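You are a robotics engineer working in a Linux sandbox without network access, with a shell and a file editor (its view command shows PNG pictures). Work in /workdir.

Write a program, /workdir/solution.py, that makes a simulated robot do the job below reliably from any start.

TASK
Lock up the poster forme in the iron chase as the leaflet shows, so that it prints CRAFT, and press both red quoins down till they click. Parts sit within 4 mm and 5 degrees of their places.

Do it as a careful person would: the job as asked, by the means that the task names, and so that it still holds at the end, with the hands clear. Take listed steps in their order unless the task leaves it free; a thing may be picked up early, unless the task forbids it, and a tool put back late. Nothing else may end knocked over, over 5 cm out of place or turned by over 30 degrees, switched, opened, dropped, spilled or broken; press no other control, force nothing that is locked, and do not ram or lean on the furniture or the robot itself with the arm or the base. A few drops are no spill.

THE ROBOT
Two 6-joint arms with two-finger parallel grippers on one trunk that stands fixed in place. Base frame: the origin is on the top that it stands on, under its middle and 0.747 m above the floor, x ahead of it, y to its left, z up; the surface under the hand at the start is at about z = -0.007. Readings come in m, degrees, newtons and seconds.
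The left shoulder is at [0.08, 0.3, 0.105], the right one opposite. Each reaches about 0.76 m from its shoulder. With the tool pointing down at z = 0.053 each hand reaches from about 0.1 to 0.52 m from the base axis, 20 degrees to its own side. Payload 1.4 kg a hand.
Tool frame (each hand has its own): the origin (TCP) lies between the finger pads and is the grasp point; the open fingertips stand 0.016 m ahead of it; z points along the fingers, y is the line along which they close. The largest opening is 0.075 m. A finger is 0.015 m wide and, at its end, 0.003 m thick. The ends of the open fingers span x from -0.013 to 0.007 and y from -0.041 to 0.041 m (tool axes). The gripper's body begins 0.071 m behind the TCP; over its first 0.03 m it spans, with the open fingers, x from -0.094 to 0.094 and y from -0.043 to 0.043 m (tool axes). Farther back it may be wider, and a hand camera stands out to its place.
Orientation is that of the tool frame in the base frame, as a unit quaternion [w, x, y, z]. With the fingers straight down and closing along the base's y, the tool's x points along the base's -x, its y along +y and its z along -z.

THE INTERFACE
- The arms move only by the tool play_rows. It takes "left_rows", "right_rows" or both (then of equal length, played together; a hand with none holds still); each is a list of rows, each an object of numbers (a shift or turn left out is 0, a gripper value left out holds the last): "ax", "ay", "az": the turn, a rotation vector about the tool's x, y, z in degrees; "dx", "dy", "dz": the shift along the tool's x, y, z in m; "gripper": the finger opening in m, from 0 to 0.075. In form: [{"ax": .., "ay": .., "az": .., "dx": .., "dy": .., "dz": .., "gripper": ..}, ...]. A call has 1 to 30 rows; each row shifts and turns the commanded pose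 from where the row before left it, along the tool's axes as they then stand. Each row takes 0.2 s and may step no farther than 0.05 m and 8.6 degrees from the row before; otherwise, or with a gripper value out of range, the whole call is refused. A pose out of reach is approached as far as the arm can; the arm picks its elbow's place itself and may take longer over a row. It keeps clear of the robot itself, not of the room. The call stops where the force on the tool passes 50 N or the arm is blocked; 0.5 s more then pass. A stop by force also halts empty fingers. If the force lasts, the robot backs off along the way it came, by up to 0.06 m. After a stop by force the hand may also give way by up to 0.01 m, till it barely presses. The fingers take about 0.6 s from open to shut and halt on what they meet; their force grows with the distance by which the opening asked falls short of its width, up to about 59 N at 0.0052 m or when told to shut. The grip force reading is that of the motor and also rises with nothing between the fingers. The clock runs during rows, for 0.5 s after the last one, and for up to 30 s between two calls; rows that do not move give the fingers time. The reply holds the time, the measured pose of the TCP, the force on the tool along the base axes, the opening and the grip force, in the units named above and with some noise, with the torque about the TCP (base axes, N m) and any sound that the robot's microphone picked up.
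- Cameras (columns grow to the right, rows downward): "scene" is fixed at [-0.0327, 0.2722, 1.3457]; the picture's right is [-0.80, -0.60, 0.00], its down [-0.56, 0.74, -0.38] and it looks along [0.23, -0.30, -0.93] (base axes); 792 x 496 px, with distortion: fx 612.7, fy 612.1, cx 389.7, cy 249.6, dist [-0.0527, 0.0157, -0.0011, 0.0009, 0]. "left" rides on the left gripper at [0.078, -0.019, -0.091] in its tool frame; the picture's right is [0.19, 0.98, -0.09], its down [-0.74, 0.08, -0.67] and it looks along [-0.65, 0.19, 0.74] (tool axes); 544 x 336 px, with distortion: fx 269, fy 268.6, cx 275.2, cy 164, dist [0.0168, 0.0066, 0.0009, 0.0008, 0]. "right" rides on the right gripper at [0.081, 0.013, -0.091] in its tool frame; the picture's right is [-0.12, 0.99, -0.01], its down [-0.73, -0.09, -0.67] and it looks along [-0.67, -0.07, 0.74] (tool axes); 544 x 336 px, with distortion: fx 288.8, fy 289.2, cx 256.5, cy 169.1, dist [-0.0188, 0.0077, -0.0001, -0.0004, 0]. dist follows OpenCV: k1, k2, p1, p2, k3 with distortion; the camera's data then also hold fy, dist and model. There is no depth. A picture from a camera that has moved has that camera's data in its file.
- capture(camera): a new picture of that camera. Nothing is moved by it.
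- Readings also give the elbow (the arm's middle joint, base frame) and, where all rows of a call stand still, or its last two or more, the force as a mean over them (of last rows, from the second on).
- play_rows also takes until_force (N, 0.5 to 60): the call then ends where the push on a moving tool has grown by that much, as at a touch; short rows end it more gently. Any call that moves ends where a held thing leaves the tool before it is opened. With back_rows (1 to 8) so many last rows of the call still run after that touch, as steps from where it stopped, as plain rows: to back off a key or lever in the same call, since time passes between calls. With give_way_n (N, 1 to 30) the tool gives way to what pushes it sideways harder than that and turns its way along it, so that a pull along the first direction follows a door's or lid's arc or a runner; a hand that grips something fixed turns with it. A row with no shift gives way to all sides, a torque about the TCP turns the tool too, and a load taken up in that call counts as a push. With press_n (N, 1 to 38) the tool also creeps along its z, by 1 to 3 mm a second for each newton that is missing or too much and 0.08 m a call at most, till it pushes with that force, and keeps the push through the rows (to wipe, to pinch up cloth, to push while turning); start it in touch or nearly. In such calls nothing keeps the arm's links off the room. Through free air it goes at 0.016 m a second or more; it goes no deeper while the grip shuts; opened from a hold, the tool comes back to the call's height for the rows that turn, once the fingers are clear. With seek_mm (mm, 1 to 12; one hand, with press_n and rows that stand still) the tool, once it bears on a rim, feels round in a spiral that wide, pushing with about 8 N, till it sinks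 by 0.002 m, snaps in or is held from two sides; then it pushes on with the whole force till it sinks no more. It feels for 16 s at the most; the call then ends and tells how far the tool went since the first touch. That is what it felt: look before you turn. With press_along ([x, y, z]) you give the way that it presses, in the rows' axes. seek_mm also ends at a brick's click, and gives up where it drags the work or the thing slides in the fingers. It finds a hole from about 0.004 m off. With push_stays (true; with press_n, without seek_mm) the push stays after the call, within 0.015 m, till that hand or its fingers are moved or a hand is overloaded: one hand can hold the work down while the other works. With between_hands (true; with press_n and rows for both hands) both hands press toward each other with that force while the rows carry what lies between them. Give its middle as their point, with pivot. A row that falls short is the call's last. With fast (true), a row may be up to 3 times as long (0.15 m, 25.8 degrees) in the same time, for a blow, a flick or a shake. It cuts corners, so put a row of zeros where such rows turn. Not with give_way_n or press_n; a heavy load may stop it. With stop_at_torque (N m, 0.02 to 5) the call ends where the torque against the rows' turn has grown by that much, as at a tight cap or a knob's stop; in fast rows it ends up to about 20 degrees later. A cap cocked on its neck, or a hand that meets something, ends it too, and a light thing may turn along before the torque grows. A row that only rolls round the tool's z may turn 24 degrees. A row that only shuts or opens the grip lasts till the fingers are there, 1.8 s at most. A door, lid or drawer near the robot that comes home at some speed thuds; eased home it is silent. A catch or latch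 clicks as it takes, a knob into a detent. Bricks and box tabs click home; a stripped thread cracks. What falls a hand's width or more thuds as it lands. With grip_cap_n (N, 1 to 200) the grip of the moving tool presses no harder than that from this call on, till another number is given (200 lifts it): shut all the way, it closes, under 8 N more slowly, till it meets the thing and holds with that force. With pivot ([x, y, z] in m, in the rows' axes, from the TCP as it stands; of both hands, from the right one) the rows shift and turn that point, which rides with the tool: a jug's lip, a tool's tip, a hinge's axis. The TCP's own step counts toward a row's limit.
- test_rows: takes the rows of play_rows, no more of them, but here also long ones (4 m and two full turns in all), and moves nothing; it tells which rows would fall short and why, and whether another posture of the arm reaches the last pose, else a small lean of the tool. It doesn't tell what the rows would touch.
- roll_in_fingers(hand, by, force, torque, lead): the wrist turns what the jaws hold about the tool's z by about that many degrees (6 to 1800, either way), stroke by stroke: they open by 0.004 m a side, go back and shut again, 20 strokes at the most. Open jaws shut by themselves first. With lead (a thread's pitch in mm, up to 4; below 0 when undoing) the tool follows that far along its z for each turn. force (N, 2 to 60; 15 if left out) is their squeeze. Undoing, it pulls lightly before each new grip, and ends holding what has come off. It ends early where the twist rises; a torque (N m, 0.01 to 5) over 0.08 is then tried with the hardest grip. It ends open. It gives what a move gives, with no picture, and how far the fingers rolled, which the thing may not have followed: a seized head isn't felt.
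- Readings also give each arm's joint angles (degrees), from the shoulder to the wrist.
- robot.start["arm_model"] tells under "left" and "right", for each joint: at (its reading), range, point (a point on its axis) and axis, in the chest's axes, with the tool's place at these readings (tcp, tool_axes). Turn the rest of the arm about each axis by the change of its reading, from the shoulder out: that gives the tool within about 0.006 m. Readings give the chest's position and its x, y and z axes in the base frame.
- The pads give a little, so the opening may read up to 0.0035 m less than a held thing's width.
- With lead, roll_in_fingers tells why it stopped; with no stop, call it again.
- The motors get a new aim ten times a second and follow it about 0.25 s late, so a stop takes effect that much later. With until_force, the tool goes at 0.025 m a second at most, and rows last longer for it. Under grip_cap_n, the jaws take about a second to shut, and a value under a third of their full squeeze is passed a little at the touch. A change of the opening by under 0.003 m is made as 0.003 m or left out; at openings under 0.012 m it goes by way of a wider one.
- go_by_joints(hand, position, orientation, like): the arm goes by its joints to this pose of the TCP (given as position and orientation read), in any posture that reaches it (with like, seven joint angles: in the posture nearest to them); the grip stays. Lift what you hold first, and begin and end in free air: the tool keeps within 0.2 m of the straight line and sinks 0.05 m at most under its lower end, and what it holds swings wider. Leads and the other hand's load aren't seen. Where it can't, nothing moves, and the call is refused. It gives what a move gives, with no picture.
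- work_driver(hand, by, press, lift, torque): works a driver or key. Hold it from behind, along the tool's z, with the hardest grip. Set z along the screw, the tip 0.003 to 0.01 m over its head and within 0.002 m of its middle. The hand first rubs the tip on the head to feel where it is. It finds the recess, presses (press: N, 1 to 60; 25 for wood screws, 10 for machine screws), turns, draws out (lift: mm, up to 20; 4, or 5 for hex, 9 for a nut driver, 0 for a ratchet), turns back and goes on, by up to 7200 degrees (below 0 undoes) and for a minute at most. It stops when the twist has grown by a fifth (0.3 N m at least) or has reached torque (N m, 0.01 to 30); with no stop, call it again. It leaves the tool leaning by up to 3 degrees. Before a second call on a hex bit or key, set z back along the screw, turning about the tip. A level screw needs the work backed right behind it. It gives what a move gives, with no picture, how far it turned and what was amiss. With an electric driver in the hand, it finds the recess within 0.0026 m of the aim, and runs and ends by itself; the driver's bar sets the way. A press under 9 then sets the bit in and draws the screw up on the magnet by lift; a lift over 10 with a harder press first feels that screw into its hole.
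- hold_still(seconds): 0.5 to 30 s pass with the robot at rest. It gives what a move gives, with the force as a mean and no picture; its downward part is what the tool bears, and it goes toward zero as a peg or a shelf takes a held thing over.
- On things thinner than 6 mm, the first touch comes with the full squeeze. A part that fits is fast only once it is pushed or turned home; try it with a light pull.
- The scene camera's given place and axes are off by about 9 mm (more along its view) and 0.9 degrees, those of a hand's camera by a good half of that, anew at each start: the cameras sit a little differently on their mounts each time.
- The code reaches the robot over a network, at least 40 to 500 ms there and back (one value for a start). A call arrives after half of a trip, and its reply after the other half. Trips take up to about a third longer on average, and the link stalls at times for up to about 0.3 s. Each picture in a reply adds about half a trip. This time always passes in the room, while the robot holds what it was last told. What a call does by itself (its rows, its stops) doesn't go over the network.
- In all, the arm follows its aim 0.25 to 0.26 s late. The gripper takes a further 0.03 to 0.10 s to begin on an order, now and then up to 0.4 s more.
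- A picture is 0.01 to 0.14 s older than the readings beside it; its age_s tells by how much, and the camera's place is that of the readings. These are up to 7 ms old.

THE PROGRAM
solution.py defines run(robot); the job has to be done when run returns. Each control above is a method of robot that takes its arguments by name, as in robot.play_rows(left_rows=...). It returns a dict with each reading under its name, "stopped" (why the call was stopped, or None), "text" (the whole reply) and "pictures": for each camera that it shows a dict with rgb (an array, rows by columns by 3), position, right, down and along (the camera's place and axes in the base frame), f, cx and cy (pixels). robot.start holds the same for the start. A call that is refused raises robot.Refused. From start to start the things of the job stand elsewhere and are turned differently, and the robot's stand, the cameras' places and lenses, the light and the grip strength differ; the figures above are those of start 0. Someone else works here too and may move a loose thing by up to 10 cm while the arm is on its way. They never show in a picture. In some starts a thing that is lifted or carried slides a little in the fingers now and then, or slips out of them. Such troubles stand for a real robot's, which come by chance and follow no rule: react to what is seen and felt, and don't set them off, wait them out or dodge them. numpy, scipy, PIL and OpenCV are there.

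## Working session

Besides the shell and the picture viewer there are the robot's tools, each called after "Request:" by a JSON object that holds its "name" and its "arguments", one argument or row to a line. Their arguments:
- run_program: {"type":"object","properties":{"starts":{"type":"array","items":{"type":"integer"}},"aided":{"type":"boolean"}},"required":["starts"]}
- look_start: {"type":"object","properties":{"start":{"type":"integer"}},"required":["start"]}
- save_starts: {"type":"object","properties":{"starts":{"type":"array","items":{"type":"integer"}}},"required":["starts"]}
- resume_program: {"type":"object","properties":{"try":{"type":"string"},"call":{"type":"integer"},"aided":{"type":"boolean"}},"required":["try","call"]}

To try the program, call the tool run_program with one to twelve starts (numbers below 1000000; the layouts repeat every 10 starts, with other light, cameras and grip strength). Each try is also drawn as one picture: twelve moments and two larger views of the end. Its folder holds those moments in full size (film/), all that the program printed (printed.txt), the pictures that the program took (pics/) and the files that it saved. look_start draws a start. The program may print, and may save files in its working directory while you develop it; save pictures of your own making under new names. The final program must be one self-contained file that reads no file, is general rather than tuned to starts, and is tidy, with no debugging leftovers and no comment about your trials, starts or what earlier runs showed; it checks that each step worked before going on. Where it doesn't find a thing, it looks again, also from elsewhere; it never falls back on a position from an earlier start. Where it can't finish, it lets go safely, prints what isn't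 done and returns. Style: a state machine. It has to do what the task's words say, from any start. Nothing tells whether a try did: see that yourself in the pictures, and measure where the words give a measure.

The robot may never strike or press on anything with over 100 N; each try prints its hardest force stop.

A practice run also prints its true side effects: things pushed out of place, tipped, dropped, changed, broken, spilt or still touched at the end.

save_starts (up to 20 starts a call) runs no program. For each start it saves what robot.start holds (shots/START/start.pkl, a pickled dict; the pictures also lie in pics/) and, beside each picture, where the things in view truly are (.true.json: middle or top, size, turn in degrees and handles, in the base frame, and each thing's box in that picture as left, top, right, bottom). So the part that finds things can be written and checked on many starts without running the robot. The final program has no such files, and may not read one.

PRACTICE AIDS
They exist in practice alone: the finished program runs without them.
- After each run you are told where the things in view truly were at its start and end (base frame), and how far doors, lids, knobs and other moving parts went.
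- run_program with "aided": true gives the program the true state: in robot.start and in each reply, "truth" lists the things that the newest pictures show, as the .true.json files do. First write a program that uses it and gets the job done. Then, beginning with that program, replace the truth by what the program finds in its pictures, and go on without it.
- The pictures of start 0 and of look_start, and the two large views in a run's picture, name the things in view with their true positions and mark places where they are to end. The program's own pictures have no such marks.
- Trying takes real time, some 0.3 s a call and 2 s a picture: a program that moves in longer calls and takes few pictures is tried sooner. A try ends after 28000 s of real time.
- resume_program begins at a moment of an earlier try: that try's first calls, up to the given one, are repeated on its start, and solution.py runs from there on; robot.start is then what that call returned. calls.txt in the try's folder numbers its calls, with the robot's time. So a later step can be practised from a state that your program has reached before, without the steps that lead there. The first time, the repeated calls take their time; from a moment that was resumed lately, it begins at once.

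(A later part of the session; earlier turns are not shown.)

```bash
cd /workdir && cat src/d_world.py
```

```text
# --------------------------------------------------------------- world model

class Body:
    """A frame with an uncertain pose on its parent: the table (None), a hand or another body."""

    def __init__(self, kind, slot):
        self.kind, self.slot, self.shape = kind, slot, SHAPES.get(kind)
        self.parent, self.pose = None, np.eye(4)


View = namedtuple('View', 'hand joints sway opening picture')
JOINT_ERRORS = np.array([[.06] * 6, [.002, .002, .002, .01, .01, .01], [.003] * 6, [.003] * 6, [.002] * 6])


def looseness(body, place, turn):
    """The covariance of a body that slides and turns on what carries it: a top, or the finger pads."""
    normal = body.pose[1 if body.parent in SIDE else 2, :3]
    spread = np.zeros((6, 6))
    spread[:3, :3] = turn ** 2 * np.outer(normal, normal)
    spread[3:, 3:] = place ** 2 * (np.eye(3) - np.outer(normal, normal))
    return spread


class World:
    """A Kalman filter over the arms' errors, the scale of the job and the poses of its things.

    A joint's true angle is its reading plus an offset, a sag under load, play toward the
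    load, play against the last motion, and a drift that fades as the arm moves on.
    """

    def __init__(self, start):
        self.scale, self.P = 1.0, np.array([[0.04 ** 2]])
        self.frames, self.things, self.gains = [], [], {hand: np.ones(3) for hand in SIDE}
        self.errors, self.error_slot, self.base, self.mount, self.given_mount, self.posture = {}, {}, {}, {}, {}, {}
        for hand in SIDE:
            self.errors[hand], self.error_slot[hand] = np.zeros(JOINT_ERRORS.shape), self.extend(JOINT_ERRORS.size)
            self.given_mount[hand] = inv(tool_reading(start, hand)) @ camera_reading(start['pictures'][hand])
            self.base[hand] = self.add('base', None, shift(*SHOULDER[hand]))
            self.mount[hand] = self.add('mount', hand, self.given_mount[hand])
            self.forget(self.mount[hand].slot, [.007, .007, .007, .004, .004, .008])
            self.posture[hand] = joint_reading(start, hand)
        self.loosen()

    def extend(self, count):
        self.P = np.pad(self.P, (0, count))
        return slice(len(self.P) - count, len(self.P))

    def forget(self, slot, sigmas):
        self.P[slot] = self.P[:, slot] = 0
        self.P[slot, slot] = np.diag(np.square(sigmas))

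    def add(self, kind, parent, pose):
        body = Body(kind, self.extend(6))
        self.frames.append(body)
        if body.shape:
            self.things.append(body)
        self.put(body, parent, pose, 0.05, 0.2)
        return body

    def put(self, body, parent, pose, place, turn):
        body.parent, body.pose = parent, pose
        self.forget(body.slot, np.repeat([.01, 0.7 * MM] if parent in SIDE else [.002, 0.2 * MM], 3))
        self.doubt(body, place, turn)

    def doubt(self, body, place, turn):
        self.P[body.slot, body.slot] += looseness(body, place, turn)

    def loosen(self):
        """Keeps the estimates but drops their certainty, so that the pictures can be weighed afresh."""
        self.forget(slice(0, 1), [0.04])
        for hand in SIDE:
            self.forget(self.error_slot[hand], JOINT_ERRORS.ravel())
            self.forget(self.base[hand].slot, [.02, .02, .001, .015, .015, .015])
        for body in self.on(None):
            self.put(body, None, flat(body.pose), 0.03, 0.1)

    def pin(self, body):
        """Ties the table's frame to where the body lies now, so that the map does not drift."""
        lever = self.P[:, body.slot][:, 2:5]
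        self.P -= lever @ np.linalg.solve(lever[body.slot][2:5] + 1e-8 * np.eye(3), lever.T)

    def all(self, kind):
        return [body for body in self.things if body.kind == kind]

    def on(self, parent):
        return [body for body in self.things if body.parent == parent]

    def lying(self):
        return [body for body in self.things if body.parent not in SIDE]

    def joint_causes(self, hand, q, sway):
        torque = gravity_torque(hand, q)
        return np.stack(np.broadcast_arrays(1, torque, np.tanh(torque / 0.05), sway, 1), -2)

    def joint_error(self, hand, q, sway):
        return (self.errors[hand] * self.joint_causes(hand, q, sway)).sum(-2)

    def stand(self, hand):
        return self.base[hand].pose @ shift(*-SHOULDER[hand])

    def tool(self, hand, q, sway):
        return self.stand(hand) @ forward(hand, q + self.joint_error(hand, q, sway))

    def linearised(self, body, view):
        """The pose of a body (or of the view's hand) over the table, and its derivative by the state."""
        J = np.zeros((6, len(self.P)))
        if body is None:
            return np.eye(4), J
        if body == view.hand:
            causes = self.joint_causes(body, view.joints, view.sway)
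            L = self.stand(body) @ links(body, view.joints + (self.errors[body] * causes).sum(0))
            axes = joint_axes(body, L)
            twists = np.c_[axes, np.cross(L[:6, :3, 3], axes)].T
            J[:, self.error_slot[body]] = np.hstack([twists * cause for cause in causes])
            J[:, self.base[body].slot] = adjoint(self.base[body].pose)
            return L[-1], J
        T, J = self.linearised(body.parent, view)
        J[:, body.slot] += adjoint(T @ body.pose)
        return T @ body.pose, J

    def camera(self, view):
        return self.tool(view.hand, view.joints, view.sway) @ self.mount[view.hand].pose

    def place_of(self, body):
        return body.pose if body.parent is None else body.parent.pose @ body.pose

    def expect(self, view, body):
        """The body (or the hand) as the view should show it, and the derivative of that pose."""
        (camera, by_camera), (pose, by_pose) = (self.linearised(b, view) for b in (self.mount[view.hand], body))
        relative, J = inv(camera) @ pose, adjoint(inv(pose)) @ (by_pose - by_camera)
        if body == view.hand:
            return Item(gripper(round(view.opening / MM, 1)), relative, 1), J
        J[3:, 0] = -relative[:3, :3].T @ relative[:3, 3] / self.scale
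        return Item(body.shape, relative, self.scale), J

    def scenery(self, view, but=None):
        camera, held = inv(self.camera(view)), inv(self.mount[view.hand].pose)
        items = [Item(b.shape, held @ b.pose if b.parent == view.hand else camera @ self.place_of(b), self.scale)
                 for b in self.things if b is not but and b.parent != OTHER[view.hand]]
        return [item for item in items if apply(item.pose, item.shape.corners)[:, 2].max() > NEAREST]

    def attend(self, view):
        """Makes this the view in hand: the drift fades, and the fingers are masked."""
        keep = 0.97 * np.exp(-np.abs(view.joints - self.posture[view.hand]).max() / (25 * DEG))
        self.posture[view.hand] = view.joints
        drift = slice(self.error_slot[view.hand].stop - 6, self.error_slot[view.hand].stop)
        self.errors[view.hand][-1] *= keep
        self.P[drift] *= keep
        self.P[:, drift] *= keep
        self.P[drift, drift] += np.diag(JOINT_ERRORS[-1] ** 2) * (1 - keep ** 2)
        view.picture.clear = view.picture.valid & ~grow(covered(view.picture, [self.expect(view, view.hand)[0]]), 5)

    def fuse(self, view, body, match, limit=np.inf):
        """Takes a match in, unless it surprises by more than the limit."""
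        item, J = self.expect(view, body)
        lever = self.P @ J.T
        spread = J @ lever
        blend = np.linalg.inv(np.eye(6) + match.information @ spread)
        expected = frame(item.pose[:3, :3], item.pose[:3, 3] * match.scale / item.scale)
        pull = -blend @ (match.information @ step_of(inv(match.pose) @ expected) + match.gradient)
        if pull @ spread @ pull > limit:
            return False
        change = lever @ pull
        self.P -= lever @ blend @ match.information @ lever.T
        self.P = (self.P + self.P.T) / 2
        self.scale += change[0]
        for hand in SIDE:
            self.errors[hand] += change[self.error_slot[hand]].reshape(-1, 6)
        for other in self.frames:
            other.pose = other.pose @ motion(change[other.slot])
        return True

    def in_sight(self, view, body):
        item = self.expect(view, body)[0]
        return view.picture.lookup(view.picture.clear, apply(item.pose, item.shape.points[::5] * item.scale)).mean()

    def measure(self, view, body, slack=0.0):
        """Looks for the body where it is expected, or up to about `slack` from there: the match or None."""
        if self.in_sight(view, body) < 0.2:
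            return None
        for loose in sorted({0.0, slack / 2}):
            item, J = self.expect(view, body)
            turn = min(2 * loose / body.shape.size.max(), 0.15)
            spread = 2 * J @ self.P @ J.T + looseness(body, 0.5 * MM + loose, 0.005 + turn)
            match = locate(view.picture, item, self.scenery(view, body), spread)
            if convincing(match):
                self.doubt(body, loose, turn)
                if self.fuse(view, body, match, 30):
                    return match
        return None

    def fit_hand(self, views):
        """Finds where the camera sits on the hand, and its white balance, from the grey fingers."""
        greys = []
        for view in views:
            view.picture.clear = view.picture.valid
            item, J = self.expect(view, view.hand)
            match = locate(view.picture, item, [], J @ self.P @ J.T + np.diag([0] * 3 + [MM ** 2] * 3))
            if match and match.support > 0.5:
                self.fuse(view, view.hand, match)
            greys.append(view.picture.rgb[shrink(covered(view.picture, [item]), 10)].mean(0))
        grey = np.mean(greys, 0)
        self.gains[views[0].hand] = grey.mean() / grey


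def flat(pose, z=0.0):
    """The pose laid flat at that height."""
    return frame(rz(yaw_of(pose)), (*pose[:2, 3], z))


def covered(picture, items):
    if not items:
        return np.zeros_like(picture.valid)
    return Sketch(picture, items, picture.whole, 1).labels > 0


def convincing(match, support=0.65):
    return match is not None and match.count > 20 and match.support > support and match.misfit < 0.4 * match.support ** 2


def merit(match):
    return match.support - 2 * match.residue if match else -np.inf


# ------------------------------------------------------------ finding things

Blob = namedtuple('Blob', 'uv spot length width whole')


def on_plane(camera, picture, uv, z):
    rays = picture.rays(uv) @ camera[:3, :3].T
    return camera[:3, 3] + rays * (z - camera[2, 3]) / np.minimum(rays[..., 2:], -1e-3)


def blobs(camera, picture, mask):
    """The patches of a mask that could be parts lying within reach."""
    found, inner = [], shrink(picture.clear, 2)
    for contour in cv2.findContours(mask.astype('u1'), cv2.RETR_EXTERNAL, cv2.CHAIN_APPROX_NONE)[0]:
        uv = contour[:, 0]
        middle, sides, _ = cv2.minAreaRect(on_plane(camera, picture, uv, 0.015)[:, :2].astype('f4'))
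        spot = np.array([*middle, 0.015])
        near = min(np.linalg.norm(spot[:2] - shoulder[:2]) for shoulder in SHOULDER.values()) < 0.63
        steep = np.linalg.norm(spot - camera[:3, 3]) < 1.9 * camera[2, 3]
        if near and steep and spot[0] > -0.08 and 0.025 < max(sides) < 0.3 and 0.008 < min(sides) < 0.13:
            found.append(Blob(picture.project(apply(inv(camera), spot)), spot, max(sides), min(sides),
                              inner[uv[:, 1], uv[:, 0]].all()))
    return found


def free_spread(pose, tilt, turn, across, along):
    """A covariance that is wider along the line of sight."""
    sight = unit(pose[:3, :3].T @ pose[:3, 3])
    spread = np.diag(np.square([tilt, tilt, turn, across, across, across]))
    spread[3:, 3:] += np.outer(sight, sight) * along ** 2
    return spread


def find_chase(world, views):
    """Finds the chase by the red mark on its rim, or near where it was: (view, match) or None."""
    guesses, mark = [], shift(*np.multiply(MARKS[0][1], -MM * world.scale))
    for view in views:
        camera, picture = world.camera(view), view.picture
        picture.clear = picture.clear & ~grow(covered(picture, [world.expect(view, b)[0] for b in world.on(view.hand)]), 8)
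        seeds = [([frame(rz(a * DEG), blob.spot) @ mark for a in range(0, 360, 8)], 8)
                 for blob in blobs(camera, picture, (picture.cues[..., 1] > 0.5) & picture.clear)
                 if blob.length < 0.07 and blob.width < 0.025]
        seeds += [([known.pose @ frame(rz(a * DEG)) for a in range(-30, 31, 6)], int(0.1 * picture.f / camera[2, 3]))
                  for known in world.all('chase') if world.in_sight(view, known) > 0.6]
        for poses, margin in seeds:
            results = rank(picture, [Item(SHAPES['chase'], inv(camera) @ pose, world.scale) for pose in poses], margin)
            _, share, pose = max(results, key=lambda result: result[0])
            guesses.append((share, view, Item(SHAPES['chase'], pose, world.scale)))
    matches = []
    for _, view, item in sorted(guesses, key=lambda guess: -guess[0])[:8]:
        inside = [Item(b.shape, item.pose @ b.pose, world.scale) for b in world.things if isinstance(b.parent, Body)]
        spread = free_spread(item.pose, .05, .05, .004, .02)
        match = locate(view.picture, item, inside, spread)
        match = match and refine(view.picture, item._replace(pose=match.pose), inside, spread)
        if convincing(match, 0.78) and match.count > 100:
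            matches.append((view, match))
    return max(matches, key=lambda m: m[1].support ** 4 * m[1].count, default=None)


def follow_chase(world, views):
    """Puts the chase where the views show it: the view that shows it best, or None."""
    view, match = find_chase(world, views) or (None, None)
    if match:
        world.attend(view)
        pose = flat(world.camera(view) @ match.pose)
        chase = next(iter(world.all('chase')), None) or world.add('chase', None, pose)
        if not world.fuse(view, chase, match, 30):
            world.put(chase, None, pose, 0.05, 0.2)
            world.fuse(view, chase, match)
    return view


def turns_of(kind):
    return np.radians(range(0, 180 if kind in PLAIN else 360, 15 if SHAPES[kind].size.max() < 0.06 else 4))


def identify(world, view, blob):
    """The part that explains a blob best: (kind, match) or None."""
    camera, picture = world.camera(view), view.picture
    hue = sample(blur(picture.cues, 6), blob.uv[None])[0]
    kinds = [kind for kind, shape in SHAPES.items() if kind != 'chase' and ('quoin' in kind) == (hue[1] > hue[0])
             and shape.size.max() < 1.15 * blob.length + 0.015]
    margin = int((0.012 + blob.width / 4) * picture.f / np.linalg.norm(blob.spot - camera[:3, 3]))
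    guesses = []
    for kind in kinds:
        turned = [Item(SHAPES[kind], inv(camera) @ frame(rz(a), (*blob.spot[:2], 0)), world.scale) for a in turns_of(kind)]
        results = rank(picture, turned, margin, world.scenery(view))
        first = int(np.argmax([result[0] for result in results]))
        for k in {first, first if kind in PLAIN else (first + len(turned) // 2) % len(turned)}:
            guesses.append((*results[k], kind))
    guesses.sort(key=lambda guess: -guess[0])
    matches = []
    for gain, share, pose, kind in guesses[:5]:
        if share > 0.15 and gain > 0.5 * guesses[0][0]:
            item, spread = Item(SHAPES[kind], pose, world.scale), free_spread(pose, .02, .08, .002, 0.04 * pose[2, 3])
            match = locate(picture, item, world.scenery(view), spread)
            match = match and refine(picture, item._replace(pose=match.pose), world.scenery(view), spread, ((3, 2),))
            if convincing(match, 0.85) and match.residue < 0.52 and match.weakest > 0.55:
                shown = picture.lookup(picture.clear, apply(match.pose, item.shape.points * item.scale)).mean()
                matches += [(kind, match)] * bool(shown > (0.95 if kind in PLAIN else 0.8))
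    return max(matches, key=lambda m: merit(m[1]), default=None)


def unexplained(world, view):
    """The wooden or red patches of a view that no known thing accounts for."""
    picture, camera = view.picture, world.camera(view)
    warm = (picture.cues[..., :2].sum(2) > 0.4) & picture.clear & ~grow(covered(picture, world.scenery(view)), 4)
    radius = int(0.006 * picture.f / camera[2, 3]) + 1
    return blobs(camera, picture, shrink(grow(warm, radius), radius))


def discover(world, views):
    """Adds the parts that the views show and the world lacks, each from the view that shows it best."""
    def remoteness(entry):
        sight = world.camera(entry[0])[:3, 3] - entry[1].spot
        return sight @ sight / sight[2] * (1 if entry[1].whole else 1.6)

    def vacant(spot):
        return all(gap_to(world, body, spot) > 0.008 for body in world.on(None))

    for view, blob in sorted(((v, b) for v in views for b in unexplained(world, v)), key=remoteness):
        if not vacant(blob.spot):
            continue
        world.attend(view)
        kind, match = identify(world, view, blob) or (None, None)
        if match:
            camera = world.camera(view)
            pose = camera @ match.pose
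            pose[:3, 3] = on_plane(camera, view.picture, view.picture.project(match.pose[:3, 3]), 0)
            if vacant(pose[:3, 3]):
                body = world.add(kind, None, flat(pose))
                if kind not in SPARE_LETTERS and not world.fuse(view, body, match, 40):
                    world.things.remove(body)


def reads_true(world, view, body):
    """Whether a type block is what it is taken for, and not another letter or the other way round."""
    item, others = world.expect(view, body)[0], world.scenery(view, body)
    spread = free_spread(item.pose, .01, .03, .001, .005)
    kinds = LETTERS if body.kind in LETTERS else [body.kind]
    merits = {(kind, turn): merit(refine(view.picture, Item(SHAPES[kind], item.pose @ frame(rz(turn)), item.scale), others, spread))
              for kind in kinds for turn in (0, np.pi)}
    return merits[body.kind, 0] > max(merits.values()) - 0.03


def at_rest(world, shape, pose):
    """The pose in which a part would lie there, upright on the known things under it."""
    sole = np.array(list(itertools.product(np.linspace(-1, 1, 15), np.linspace(-1, 1, 7), [0])))
    sole, heights = sole * (shape.size * world.scale / 2 - 1.5 * MM), np.zeros(len(sole))
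    for body in world.lying():
        local = apply(inv(flat(world.place_of(body))) @ flat(pose), sole)[:, :2] / world.scale
        for low, high in body.shape.boxes:
            over = ((local > low[:2]) & (local < high[:2])).all(1)
            heights = np.maximum(heights, over * (world.place_of(body)[2, 3] + high[2] * world.scale))
    a, b, c = linprog([0, 0, 1], -np.c_[sole[:, :2], np.ones(len(sole))], -heights, bounds=(-0.6, 0.6)).x
    return flat(pose, c) @ motion([np.arctan(b), -np.arctan(a), 0, 0, 0, 0])


def find_fallen(world, view, kind, spot):
    """Looks for a part round the spot, in the chase or on other things, and adds it if it is there."""
    camera, picture, scenery, shape = world.camera(view), view.picture, world.scenery(view), SHAPES[kind]
    turned = [Item(shape, inv(camera) @ frame(rz(a), (*spot[:2], 0.01)), world.scale) for a in turns_of(kind)]
    guesses, matches = rank(picture, turned, int(0.07 * picture.f / camera[2, 3]), scenery), []
    for _, _, pose in sorted(guesses, key=lambda guess: -guess[0])[:8]:
        rest = at_rest(world, shape, camera @ pose)
        top = shift(z=shape.size[2] * world.scale)
        rest[:3, 3] += on_plane(camera, picture, picture.project((pose @ top)[:3, 3]), (rest @ top)[2, 3]) - (rest @ top)[:3, 3]
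        item = Item(shape, inv(camera) @ rest, world.scale)
        spread = free_spread(item.pose, .12, .1, .003, .006)
        match = locate(picture, item, scenery, spread)
        matches.append(match and refine(picture, item._replace(pose=match.pose), scenery, spread))
    match = max(matches, key=merit)
    if convincing(match, 0.78) and match.residue < 0.5:
        pose, chase = camera @ match.pose, world.all('chase')[0]
        rest = at_rest(world, shape, pose)
        body = world.add(kind, None, pose)
        world.forget(body.slot, [.1, .1, .1, .005, .005, .005])
        if tilt_of(rest) < DEG and abs(rest[2, 3] - FLOOR) < 1.5 * MM:
            world.put(body, chase, flat(inv(chase.pose) @ pose, FLOOR * world.scale), 0.005, 0.1)
        world.fuse(view, body, match)


def gap_to(world, body, points):
    """How far points lie from a body's outline, seen from above."""
    local = apply(inv(flat(world.place_of(body))), points)[..., :2]
    return np.linalg.norm(np.maximum(np.abs(local) - body.shape.size[:2] * world.scale / 2, 0), axis=-1)


def map_table(world, views):
    """Calibrates both arms on the things in the views, and finds those things."""
    world.things = [body for body in world.things if body.parent or body.kind == 'chase']
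    for view in views:
        world.attend(view)
    firsts = {hand: follow_chase(world, [view for view in views if view.hand == hand]) for hand in SIDE}
    if not all(firsts.values()):
        return False
    views = sorted(views, key=lambda view: (view.hand, np.abs(view.joints - firsts[view.hand].joints).sum()))
    recount(world, views)
    discover(world, views)
    sightings = recount(world, views)
    world.loosen()
    for view, matches in zip(views, sightings):
        world.attend(view)
        for body in world.things:
            if matches.get(body):
                world.fuse(view, body, matches[body], 30)
    world.pin(world.all('chase')[0])
    return True


def recount(world, views):
    """Measures every thing in every view, and strikes those that the views don't bear out."""
    votes, sightings = {body: 0 for body in world.things if body.kind not in SPARE_LETTERS}, []
    for view in views:
        world.attend(view)
        sightings.append({body: world.measure(view, body) for body in votes
                          if world.in_sight(view, body) > (0.2 if body.kind == 'chase' else 0.7)})
        for body, match in sightings[-1].items():
            votes[body] += (1 if match else -0.7) / np.linalg.norm(world.camera(view)[:3, 3] - body.pose[:3, 3]) ** 3
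    world.things = [body for body in world.things if votes.get(body, 1) > 0 or body.kind == 'chase']
    return sightings


# ----------------------------------------------------------------- obstacles

CELL = 0.005
GRID = np.stack(np.meshgrid(np.arange(-0.25, 0.85, CELL), np.arange(-0.95, 0.95, CELL), [0.0], indexing='ij'), -1)[:, :, 0]
TALLEST = 0.3


def cell_of(points):
    index = np.rint((points[..., :2] - GRID[0, 0, :2]) / CELL).astype(int)
    return index[..., 0].clip(0, GRID.shape[0] - 1), index[..., 1].clip(0, GRID.shape[1] - 1)


def bare_table(world, view):
    """The pixels that show the table top itself: large, smooth and of its hue."""
    picture = view.picture
    pixels = np.dstack(np.meshgrid(np.arange(picture.width), np.arange(picture.height)))
    x, y, _ = np.moveaxis(on_plane(world.camera(view), picture, pixels, 0), -1, 0)
    hues = blur(picture.hues, 1.2)
    slope = np.hypot(*np.gradient(hues[..., 2]))
    smooth = picture.clear & (slope < 0.012 + 1.5 * np.median(slope)) & ~covered(picture, world.scenery(view))
    sure = smooth & (x > 0.12) & (x < 0.45) & (np.abs(y) < 0.68)
    if sure.sum() < 2000:
        return np.zeros_like(sure)
    tint = blur(hues, 1.5) - np.median(hues[sure], 0)
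    alike = smooth & (np.hypot(tint[..., 0], tint[..., 1]) < 0.04) & (np.abs(tint[..., 2] + 0.1) < 0.45)
    _, labels, stats, _ = cv2.connectedComponentsWithStats(shrink(alike, 2).astype('u1'))
    large = stats[:, cv2.CC_STAT_AREA] > 6000
    good = large | (np.bincount(labels[sure], minlength=len(large)) > 0.3 * stats[:, cv2.CC_STAT_AREA])
    return grow(good[labels] & (labels > 0), 5)


def carve(world, views):
    """How high unknown things may stand on each cell, given the sight lines that reach the table."""
    heights = np.full(GRID.shape[:2], TALLEST)
    for view in views:
        world.attend(view)
        known = covered(view.picture, world.scenery(view))
        free = (bare_table(world, view) | grow(known, 7)) & view.picture.clear
        for z in np.arange(0, TALLEST, 0.015):
            open_cells = heights > z
            passed = view.picture.lookup(free, apply(inv(world.camera(view)), GRID[open_cells] + (0, 0, z)))
            heights[open_cells] = np.where(passed, z, heights[open_cells])
    return ndimage.grey_opening(heights, size=3)
```

```bash
cd /workdir && cat src/e_plan.py src/z_dev.py
```

```text
# ------------------------------------------------------------------ planning

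def both_sides(balls):
    return np.array([(x, side * y, z, radius) for x, y, z, radius in balls for side in (1, -1)]) * MM


# Balls (x, y, z, radius) in tool axes; those of the fingers ride outward with the opening.
FINGER_BALLS = both_sides([(3, 1.3, 14, 1.5), (-7.5, 1.3, 14, 1.5), (-11, 1.6, 9.5, 1.8), (3, 2, 5, 2), (-14.5, 2, 5, 2),
                           (-18, 2.5, 0, 2.5), (-23, 3, -6, 3), (2, 3.5, -13, 3.5), (-28, 3.5, -13, 3.5),
                           (-2, 8, -35, 8), (-38, 8, -35, 8), (-5, 12, -58, 14), (-50, 12, -58, 14)])
HAND_BALLS = both_sides([(-3, 45, -75, 16), (-70, 20, -85, 25), (-14, 20, -85, 22), (-46, 0, -129, 30),
                         (72, 12, -110, 24), (36, 3, -125, 18), (-44, 0, -170, 33)])
# The balls that the robot itself keeps off its own body, roughly.
GUARD_BALLS = both_sides([(0, 42, 12, 13), (-3, 59, -61, 16), (-76, 46, -42, 26), (-70, 20, -80, 25),
                          (69, 15, -117, 19), (36, 3, -128, 18)])
MOTOR_BALLS = np.array([(52, 0, -50, 37), (0, 0, 0, 40)]) * MM
PARK = np.radians([-30, -35, 100, 74, 90, 0])
LEVELS = np.array([.02, .03, .045, .06, .09, .12, .15, .21, TALLEST])
TIP_TO_TOOL = shift(1.6 * MM, 0, -15.3 * MM)
DETOURS = np.radians([[15, 0, 0, 0, 0, 0], [0, -22, 28, -6, 0, 0], [0, -10, 0, 0, 0, 0],
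                      [0, 0, 0, 12, 0, 0], [0, 0, 0, 0, 8, 0], [0, 0, 0, 0, 0, 40]])
HOVER, RELEASE = 45 * MM, 4 * MM
Grasp = namedtuple('Grasp', 'hand approach hold width gape cost')


def centres(frames, balls):
    return np.swapaxes(frames[..., :3, :3] @ balls[:, :3].T, -1, -2) + frames[..., None, :3, 3]


def to_segment(points, a, b):
    along = np.subtract(b, a)
    t = np.clip(((points - a) * along).sum(-1) / (along * along).sum(-1), 0, 1)
    return np.linalg.norm(points - a - t[..., None] * along, axis=-1)


def shortfall(gap, wanted):
    return np.maximum(1 - gap / wanted, 0) ** 2


def body_gap(hand, q):
    """The gap between the hand and its own column and upper arm, the mast and the parked arm."""
    L = links(hand, q)
    points = np.concatenate([centres(L[..., 6, :, :], GUARD_BALLS), centres(L[..., 3, :, :], MOTOR_BALLS)], -2)
    upper = centres(L[..., 1, :, :], np.array([(.019, 0, 0), (.01, 0, .264), (0, .035, 0), (0, -.035, 0)]))
    parked = np.vstack([SHOULDER[OTHER[hand]] * (1, 1, 0), links(OTHER[hand], PARK)[[1, 2, 3, 6], :3, 3]])
    gaps = [*(to_segment(points, a, b) - 0.085 for a, b in zip(parked, parked[1:])),
            to_segment(points, SHOULDER[hand] * (1, 1, 0), SHOULDER[hand] * (1, 1, 0.8)) - 0.045,
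            to_segment(points, upper[..., 0:1, :], upper[..., 1:2, :]) - 0.042,
            to_segment(points, upper[..., 2:3, :], upper[..., 3:4, :]) - 0.036,
            to_segment(points, (-.011, 0, 0), (-.063, 0, 0.8)) - 0.026, to_segment(points, (0, 0, 0), (0, 0, .032)) - 0.044]
    return (np.min(gaps, 0) - np.r_[GUARD_BALLS[:, 3], MOTOR_BALLS[:, 3]]).min(-1)


class Planner:
    """Rates tool poses by reach and clearance, and finds grasps, free spots and paths."""

    def __init__(self, world):
        self.world, self.failures = world, []
        self.set_obstacles(np.zeros(GRID.shape[:2]))

    def set_obstacles(self, heights):
        for hand in SIDE:
            x, y, _ = np.moveaxis(apply(inv(self.world.stand(hand)), GRID), -1, 0)
            heights = np.where((x < 0.13) & (np.abs(y) < 0.44), np.minimum(heights, 0.02), heights)
        layers = [heights > below + MM for below in np.r_[0, LEVELS[:-1]]]
        self.distances = np.dstack([(ndimage.distance_transform_edt(~layer) - ndimage.distance_transform_edt(layer))
                                    if layer.any() else np.full(layer.shape, 200) for layer in layers]).astype('f4') * CELL

    def obstacle_gap(self, points):
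        beside, above = self.distances[cell_of(points)], np.float32(points[..., 2:] - LEVELS)
        outside = np.hypot(np.maximum(beside, 0), np.maximum(above, 0))
        return (outside + np.minimum(np.maximum(beside, above), 0)).min(-1)

    def thing_gap(self, points, ignore):
        world, gap = self.world, np.ones(points.shape[:-1])
        for body in world.lying():
            local = apply(inv(world.place_of(body)), points) / world.scale
            for low, high in body.shape.boxes if body not in ignore else ():
                out = np.maximum(low - local, local - high) * world.scale
                gap = np.minimum(gap, np.linalg.norm(np.maximum(out, 0), axis=-1) + np.minimum(out.max(-1), 0))
        return gap

    def strain(self, hand, poses, opening, ignore=(), load=None, room=4 * MM):
        """A cost for each tool pose: about 0 if easy, over 5 if tight, infinite if out of reach."""
        world, cost = self.world, np.full(poses.shape[:-2], np.inf)
        true = inverse(hand, inv(world.stand(hand)) @ poses)
        read = true - world.joint_error(hand, true, 0)
        margin = np.minimum(np.minimum(true, read) - LIMITS[:, 0], LIMITS[:, 1] - np.maximum(true, read)).min(-1)
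        able = margin > 2 * DEG
        poses, true, read = poses[able], true[able], read[able]
        fingers = FINGER_BALLS + np.sign(FINGER_BALLS) * (0, opening / 2, 0, 0)
        if load:
            fingers = np.vstack([fingers, np.pad(apply(load.pose, load.shape.points[::12] * world.scale), ((0, 0), (0, 1)))])
        tips, palm = centres(poses, fingers), centres(poses, HAND_BALLS)
        motors = centres(world.stand(hand) @ links(hand, true)[..., 3, :, :], MOTOR_BALLS)
        near = np.minimum(self.thing_gap(tips, ignore), self.obstacle_gap(tips) - 3 * MM) - fingers[:, 3]
        low = np.minimum(self.thing_gap(palm, ()), palm[..., 2]) - HAND_BALLS[:, 3]
        far = self.obstacle_gap(np.concatenate([palm, motors], -2)) - np.r_[HAND_BALLS[:, 3], MOTOR_BALLS[:, 3]]
        own = np.minimum(body_gap(hand, read), body_gap(hand, true) + 8 * MM)
        cost[able] = (2 * shortfall(margin[able], 12 * DEG) + 8 * shortfall(near.min(-1), room)
                      + 10 * shortfall(low.min(-1), 10 * MM) + 4 * shortfall(far.min(-1), 25 * MM)
                      + 4 * shortfall(own, 18 * MM))
        return cost

    def visit(self, hand, poses, opening, ignore=()):
        """The cost of coming down to each pose from above."""
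        return np.maximum(self.strain(hand, poses, opening, ignore),
                          self.strain(hand, shift(z=HOVER) @ poses, opening, ignore))

    def grasps(self, body):
        """The ways to take a lying body, as tool poses in its frame."""
        size = body.shape.size * self.world.scale
        deep = {'strip': 9, 'quoin': 8}.get(body.kind.split()[-1], 14)
        styles = [(deep, 18, 0), (deep, 10, 2.5), (deep / 2, 14, 5)]
        for across in (axis for axis in range(2) if size[axis] < 0.06):
            offsets = (0,) if size[1 - across] < 0.08 else (0, -0.15, 0.15, -0.3, 0.3)
            ways = itertools.product((1, -1), range(-32, 33, 8), (0, -12, 12), offsets, styles)
            for sign, pitch, roll, offset, (bite, gape, cost) in ways:
                upright = frame(rz((90 * across + 90 * sign) * DEG) @ DOWN, (0, 0, size[2]))
                half = shift(z=(bite - abs(pitch) * 0.05) / 2 * MM)
                tip = upright @ shift(offset * size[1 - across]) @ half @ frame(rx(roll * DEG)) @ half
                hold = tip @ frame(ry(pitch * DEG)) @ TIP_TO_TOOL
                width = size[across] + bite * MM * abs(roll) * DEG
                cost += (pitch / 20) ** 2 + (offset / 0.17) ** 2 + (2.5 + 60 * size[across]) * bool(roll)
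                yield Grasp(None, hold, hold, width, width + gape * MM, cost)

    def pokes(self, start, end, height, extra=0.0):
        """The ways to bring shut fingers from one frame to the next. With a height, they push a face that high along x."""
        for turn, askew, lean, pitch in itertools.product((90, -90), (0, -20, 20, -45, 45), (0, -10, 10), range(-32, 33, 8)):
            tool = frame(ry((lean - 10 * bool(height)) * DEG) @ rz((turn + askew) * DEG) @ DOWN @ ry(pitch * DEG)) @ TIP_TO_TOOL
            (x, _, z), radius = centres(tool, FINGER_BALLS).T, FINGER_BALLS[:, 3]
            tool = shift(-(x + radius)[z < height].max() if height else 0, 0, -(z - radius).min()) @ tool
            cost = (askew / 18) ** 2 + (lean / 10) ** 2 + (pitch / (20 if height else 8)) ** 2
            yield Grasp(None, start @ tool, end @ tool, 0, 0, cost + extra)

    def lookouts(self, spot, aside):
        """The tool poses from which a hand's camera sees the spot, clear of the fingers or `aside` of their load."""
        ways = itertools.product(SIDE, range(0, 360, 15), range(0, 49, 12), (0.23, 0.28), {-aside, aside})
        for hand, yaw, pitch, distance, x in ways:
            R, mount = rz(yaw * DEG) @ DOWN @ ry(pitch * DEG), self.world.mount[hand].pose
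            pose = frame(R, spot - R @ apply(mount, np.array([x, -0.2, 1]) * distance))
            yield Grasp(hand, pose, pose, 0, 0, ((pitch - 24) / 24) ** 2 + 30 * (0.28 - distance))

    def vantage(self, hand, spot, aside):
        """The posture, high above all things, in which the hand's camera has the spot that far aside of the fingers."""
        ways = itertools.product(range(-70, 71, 10), [(0, 70), (-30, 97)], range(60, 121, 10), range(-105, 106, 15))
        postures = np.radians([(turn, *fold, 74, lean, spin) for turn, fold, lean, spin in ways])
        postures = postures[body_gap(hand, postures) > 0.08]
        cameras = self.world.tool(hand, postures, 0) @ self.world.mount[hand].pose
        sight = centres(inv(cameras), spot[None])[:, 0]
        miss = np.linalg.norm(unit(sight) - unit(np.array([aside, -0.15, 1])), axis=1)
        return postures[np.argmin(miss + np.linalg.norm(sight, axis=1))]

    def ill_luck(self, hand, poses):
        """A cost for poses like those in which something has gone wrong."""
        return sum(5.0 * (np.linalg.norm(poses[:, :2, 3] - pose[:2, 3], axis=1) < 0.04)
                   * (np.linalg.norm(poses[:, :3, :3] - pose[:3, :3], axis=(1, 2)) < 0.45)
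                   for failed, pose in self.failures if failed == hand)

    def rated(self, grasps, aim, ignore=(), wide=False):
        """The grasps, for either hand, whose tool pose aim(grasp) is in reach, with that cost added."""
        groups, rated = {}, []
        for grasp in grasps:
            for hand in [grasp.hand] if grasp.hand else SIDE:
                groups.setdefault((hand, grasp.gape if wide else grasp.width), []).append(grasp)
        for (hand, opening), some in groups.items():
            poses = np.array([aim(grasp) for grasp in some])
            costs = self.visit(hand, poses, opening, ignore) + self.ill_luck(hand, poses)
            rated += [g._replace(hand=hand, cost=g.cost + c) for g, c in zip(some, costs) if c < 60]
        return sorted(rated, key=lambda grasp: grasp.cost)

    def free_spots(self, body):
        """Poses in which the body could lie on the table with room all round."""
        x, y, yaw = np.mgrid[0.13:0.47:0.025, -0.55:0.56:0.025, 0:2 * np.pi:np.pi / 8].reshape(3, -1)
        spots = frame(rz(yaw), np.c_[x, y, 0 * x])
        half = body.shape.size * self.world.scale / 2
        outline = np.array(list(itertools.product(np.linspace(-1, 1, 3 + int(half[0] / 0.012)), (-1, 0, 1), [0.1]))) * half
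        points = centres(spots, outline)
        gap = np.minimum(self.thing_gap(points, [body]), self.obstacle_gap(points) - 8 * MM).min(-1)
        return spots[gap > 12 * MM], 2 * shortfall(gap[gap > 12 * MM], 30 * MM)

    def relays(self, body, start, firsts, seconds, goal):
        """For each first grasp, the best spot to set the body down for one of the second grasps."""
        spots, costs = self.free_spots(body)
        way = sum(np.linalg.norm(spots[:, :2, 3] - end[:2, 3], axis=1) for end in (start, goal))
        keep = np.argsort(costs + 4 * way)[:2500]
        spots, costs = spots[keep], (costs + 4 * way)[keep]
        costs = costs + np.min([g.cost + self.visit(g.hand, spots @ g.hold, g.gape, [body]) for g in seconds], 0)
        spots, costs = spots[costs < 60], costs[costs < 60]
        for grasp in firsts if len(spots) else ():
            poses = spots @ grasp.hold
            total = grasp.cost + costs + self.visit(grasp.hand, poses, grasp.gape, [body]) + self.ill_luck(grasp.hand, poses)
            if total.min() < np.inf:
                yield grasp._replace(cost=total.min()), spots[total.argmin()]

    def paths(self, hand, start, goal, opening, load):
        """Ways between two tool poses, as lists of poses, the clearest first."""
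        stand, random = self.world.stand(hand), np.random.default_rng(0)
        ends = inverse(hand, inv(stand) @ np.array([start, goal]))
        count = 3 + int(np.abs(ends[1] - ends[0]).max() / (15 * DEG))
        blend = np.array([np.interp(np.linspace(0, 3, 3 * count + 1), range(4), row) for row in np.eye(4)]).T
        straight = np.linspace(ends[0], ends[1], 4)
        for scatter, tries in ((0, 1), (1, 250)):
            knots = np.tile(straight, (tries, 1, 1))
            size = scatter * random.uniform(0.2, 1, (tries, 1, 1))
            noise = random.normal(size=(tries, 1, 6)) + 0.6 * random.normal(size=(tries, 2, 6))
            knots[:, 1:3] += size * noise @ DETOURS
            heights = np.tile(np.linspace(start[2, 3], goal[2, 3], 4), (tries, 1))
            heights[:, 1:3] += size[:, 0] * random.uniform(0, 0.09, (tries, 1))
            poses = stand @ forward(hand, blend @ knots)
            if max(start[2, 3], goal[2, 3]) < 0.15:
                poses[..., 2, 3] = heights @ blend.T
            strain = np.minimum(self.strain(hand, poses, opening, (), load, 12 * MM), 200)
            remote = np.abs((blend @ knots)[:, :, None] - ends).max(-1) / (8 * DEG)
            excess = (strain - (np.clip(2 - remote, 0, 1) * strain[:, None, [0, -1]]).max(-1)).max(1)
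            for k in np.argsort(excess + strain.mean(1) + size[:, 0, 0])[:6]:
                if excess[k] < (15 if scatter else 1):
                    yield poses[k, 1:]


# ================================================================= DEV ONLY
import pickle, io, time, traceback, os
LOG = []; CALLS = [0]; JOB = []; SNAPS = []; TRUTH = {}; NOW = [0]
def L(*a): LOG.append(f'[{CALLS[0]} {NOW[0]:.0f}s] ' + ' '.join(str(x) for x in a))
def mm(v): return '(' + ' '.join(f'{x*1000:.1f}' for x in v) + ')'
def dg(v): return '<' + ' '.join(f'{x/DEG:.1f}' for x in np.atleast_1d(v)) + '>'
class Pk(pickle.Pickler):
    def persistent_id(self, o):
        if isinstance(o, type) and globals().get(o.__name__) is o and o.__name__ in ('World', 'Body', 'Grasp', 'Place', 'Job', 'Arm', 'Planner', 'State', 'Loss'): return o.__name__
        if isinstance(o, Shape): return 'S' + [k for k in SHAPES if SHAPES[k] is o][0]
        if isinstance(o, Spy): return 'robot'
        if isinstance(o, np.ndarray) and o.size > 80000: return 'big'
def dumps(o):
    b = io.BytesIO(); Pk(b).dump(o); return b.getvalue()
class Spy:
    def __init__(s, r): s.r = r; s.start = r.start; s.Refused = r.Refused; s.last = None; s.rec = []
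    def __getattr__(s, n):
        def f(**k):
            CALLS[0] += 1
            try: r = getattr(s.r, n)(**k)
            except s.Refused as e: L('REFUSED', n, e); raise
            NOW[0] = r.get('time', NOW[0])
            if n == 'capture':
                s.last = r
                for t in r.get('truth', []): TRUTH[t['name']] = [u for u in r['truth'] if u['name'] == t['name']]
            r2 = {a: b for a, b in r.items() if a not in ('pictures', 'truth')}
            s.rec.append((CALLS[0], n, k, r2))
            extra = {a: b for a, b in r2.items() if a not in s.start and a not in ('stopped', 'text', 'stops so far') and 'joints allow' not in a and 'mean force' not in a}
            if r.get('stopped') or (extra and n != 'test_rows' and n != 'capture') or (n == 'test_rows' and 'short' in r['text']): L('  !', n, r.get('stopped'), extra)
            if 'press_n' in k or 'until_force' in k:
                h = 'left' if 'left_rows' in k else 'right'; L('  press', k.get('press_n'), mm(r[h + '_position']), r[h + '_wrist_force'])
            return r
        return f
def wrap_method(cls, name, after=None, before=None):
    old = getattr(cls, name)
    def new(self, *a, **k):
        b = before(self, *a, **k) if before else None
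        r = old(self, *a, **k)
        if after: after(self, r, b, *a, **k)
        return r
    setattr(cls, name, new)
def a_look(arm, view, b):
    d = dict(arm.robot.last['pictures'][arm.hand]); d['rgb'] = cv2.imencode('.png', d['rgb'])[1].tobytes()
    SNAPS.append(dict(call=CALLS[0], job=dumps(JOB[0]), view=tuple(view[:4]), data=d, truth=arm.robot.last.get('truth')))
    L(f'  look #{len(SNAPS)-1}', arm.hand, mm(arm.pose[:3, 3]), dg(arm.joints))
wrap_method(Arm, 'look', a_look)
def a_measure(w, m, b, view, body, *a, **k):
    if JOB[0].arm and w.in_sight(view, body) >= 0.2:
        s = step_of(inv(b) @ w.expect(view, body)[0].pose)
        L('     ', body.kind, 'held' if body.parent in SIDE else 'in' if body.parent else '', f'sup {m.support:.2f} n {m.count} mis {m.misfit:.2f} res {m.residue:.2f} d {mm(s[3:])} {dg(s[:3])}' if m else f'NONE sight {w.in_sight(view, body):.2f}')
wrap_method(World, 'measure', a_measure, lambda w, view, body, *a, **k: w.expect(view, body)[0].pose)
def a_slide(arm, r, b, goal, pace=0, within=np.inf, *a, **k):
    L(f'  slide n={CALLS[0]-b} miss {arm.miss(goal)*1000:.1f}/{within*1000:.1f}', mm(arm.pose[:3, 3] - goal[:3, 3]), 'z', mm(goal[2:3, 3]), 'F', arm.force)
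wrap_method(Arm, 'slide', a_slide, lambda *a, **k: CALLS[0])
wrap_method(Arm, 'travel', lambda arm, r, b, goal, *a, **k: L('  travel', arm.hand, mm(goal[:3, 3]), 'err', mm(arm.pose[:3, 3] - goal[:3, 3])))
wrap_method(Arm, 'grip', lambda arm, r, b, o: L('  grip', mm([o, arm.opening])))
HEIGHTS = []
wrap_method(Planner, 'set_obstacles', lambda p, r, b, h: HEIGHTS.append((len(SNAPS), h.astype('f2'))))
def true_offset(job, place):
    ch = TRUTH.get('iron chase')
    key = {'arrow': 'arrow', 'long strip': 'long furn', 'short strip': 'short furn', 'long quoin': 'long wedge', 'short quoin': 'short wedge'}.get(place.kind, f' {place.kind.lower()} letter')
    ts = [t for n in TRUTH if key in n for t in TRUTH[n]]
    if not ch or not ts: return ''
    C = frame(rz(ch[0]['yaw'] * DEG), ch[0]['centre'])
    d = [(apply(inv(C), t['centre'])[:2] - job.seat(place)[:2, 3], t) for t in ts]
    e, t = min(d, key=lambda x: np.linalg.norm(x[0]))
    return f"true {mm(e)} {wrap(t['yaw']-ch[0]['yaw'],90):.0f} z{(t['foot_top_z'][0]-ch[0]['foot_top_z'][0])*1000:.0f} t{t['tilt']}"
def status(job, places):
    return '; '.join(f'{p.name} {mm(job.offset(job.occupant(p), p)[0])}{dg(job.offset(job.occupant(p), p)[1])} {true_offset(job, p)}' for p in places if p and job.occupant(p))
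for _s in State:
    if _s != State.DONE:
        def _b(job, n=_s.name):
            if n != 'CHOOSE': L(n, job.place.name if job.place else '', f'cpu {time.process_time():.0f}')
            if n == 'PICK': L('  grasp', job.grasp.hand, f'w {job.grasp.width*1000:.1f} cost {job.grasp.cost:.1f} tilt {180-tilt_of(job.grasp.approach)/DEG:.0f}', 'at', mm(job.world.place_of(job.part)[:3, 3]), 'relay ' + mm(job.spot[:2, 3]) if job.spot is not None else '')
        def _a(job, r, b, n=_s.name):
            if n in ('SET', 'SNUG', 'PRESS'): L('  =>', status(job, [job.place]))
            if n in ('SURVEY', 'SEARCH'): L('  => scale', round(job.world.scale, 4), [(b.kind, mm(b.pose[:2, 3])) for b in job.world.on(None)])
        wrap_method(Job, _s.name.lower(), _a, _b)
_print = print
def print(*a): L('PRINT', *a); _print(f'[{CALLS[0]}]', *a)
def make_job(spy): return Job(spy)
def go(job): job.run()
def run(robot):
    spy = Spy(robot); job = make_job(spy); JOB.append(job)
    try: go(job)
    except Exception: L(traceback.format_exc()); print(traceback.format_exc()[-250:])
    finally:
        L('END', status(job, FORME))
        _print(f'calls {CALLS[0]} looks {len(SNAPS)} t {NOW[0]:.0f} cpu {time.process_time():.0f} scale {job.world.scale:.3f} clicked {len(job.clicked)}')
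        open('log.txt', 'w').write('\n'.join(LOG) + '\n')
        pickle.dump(dict(snaps=SNAPS, heights=HEIGHTS, rec=spy.rec), open('snaps.pkl', 'wb'))
```

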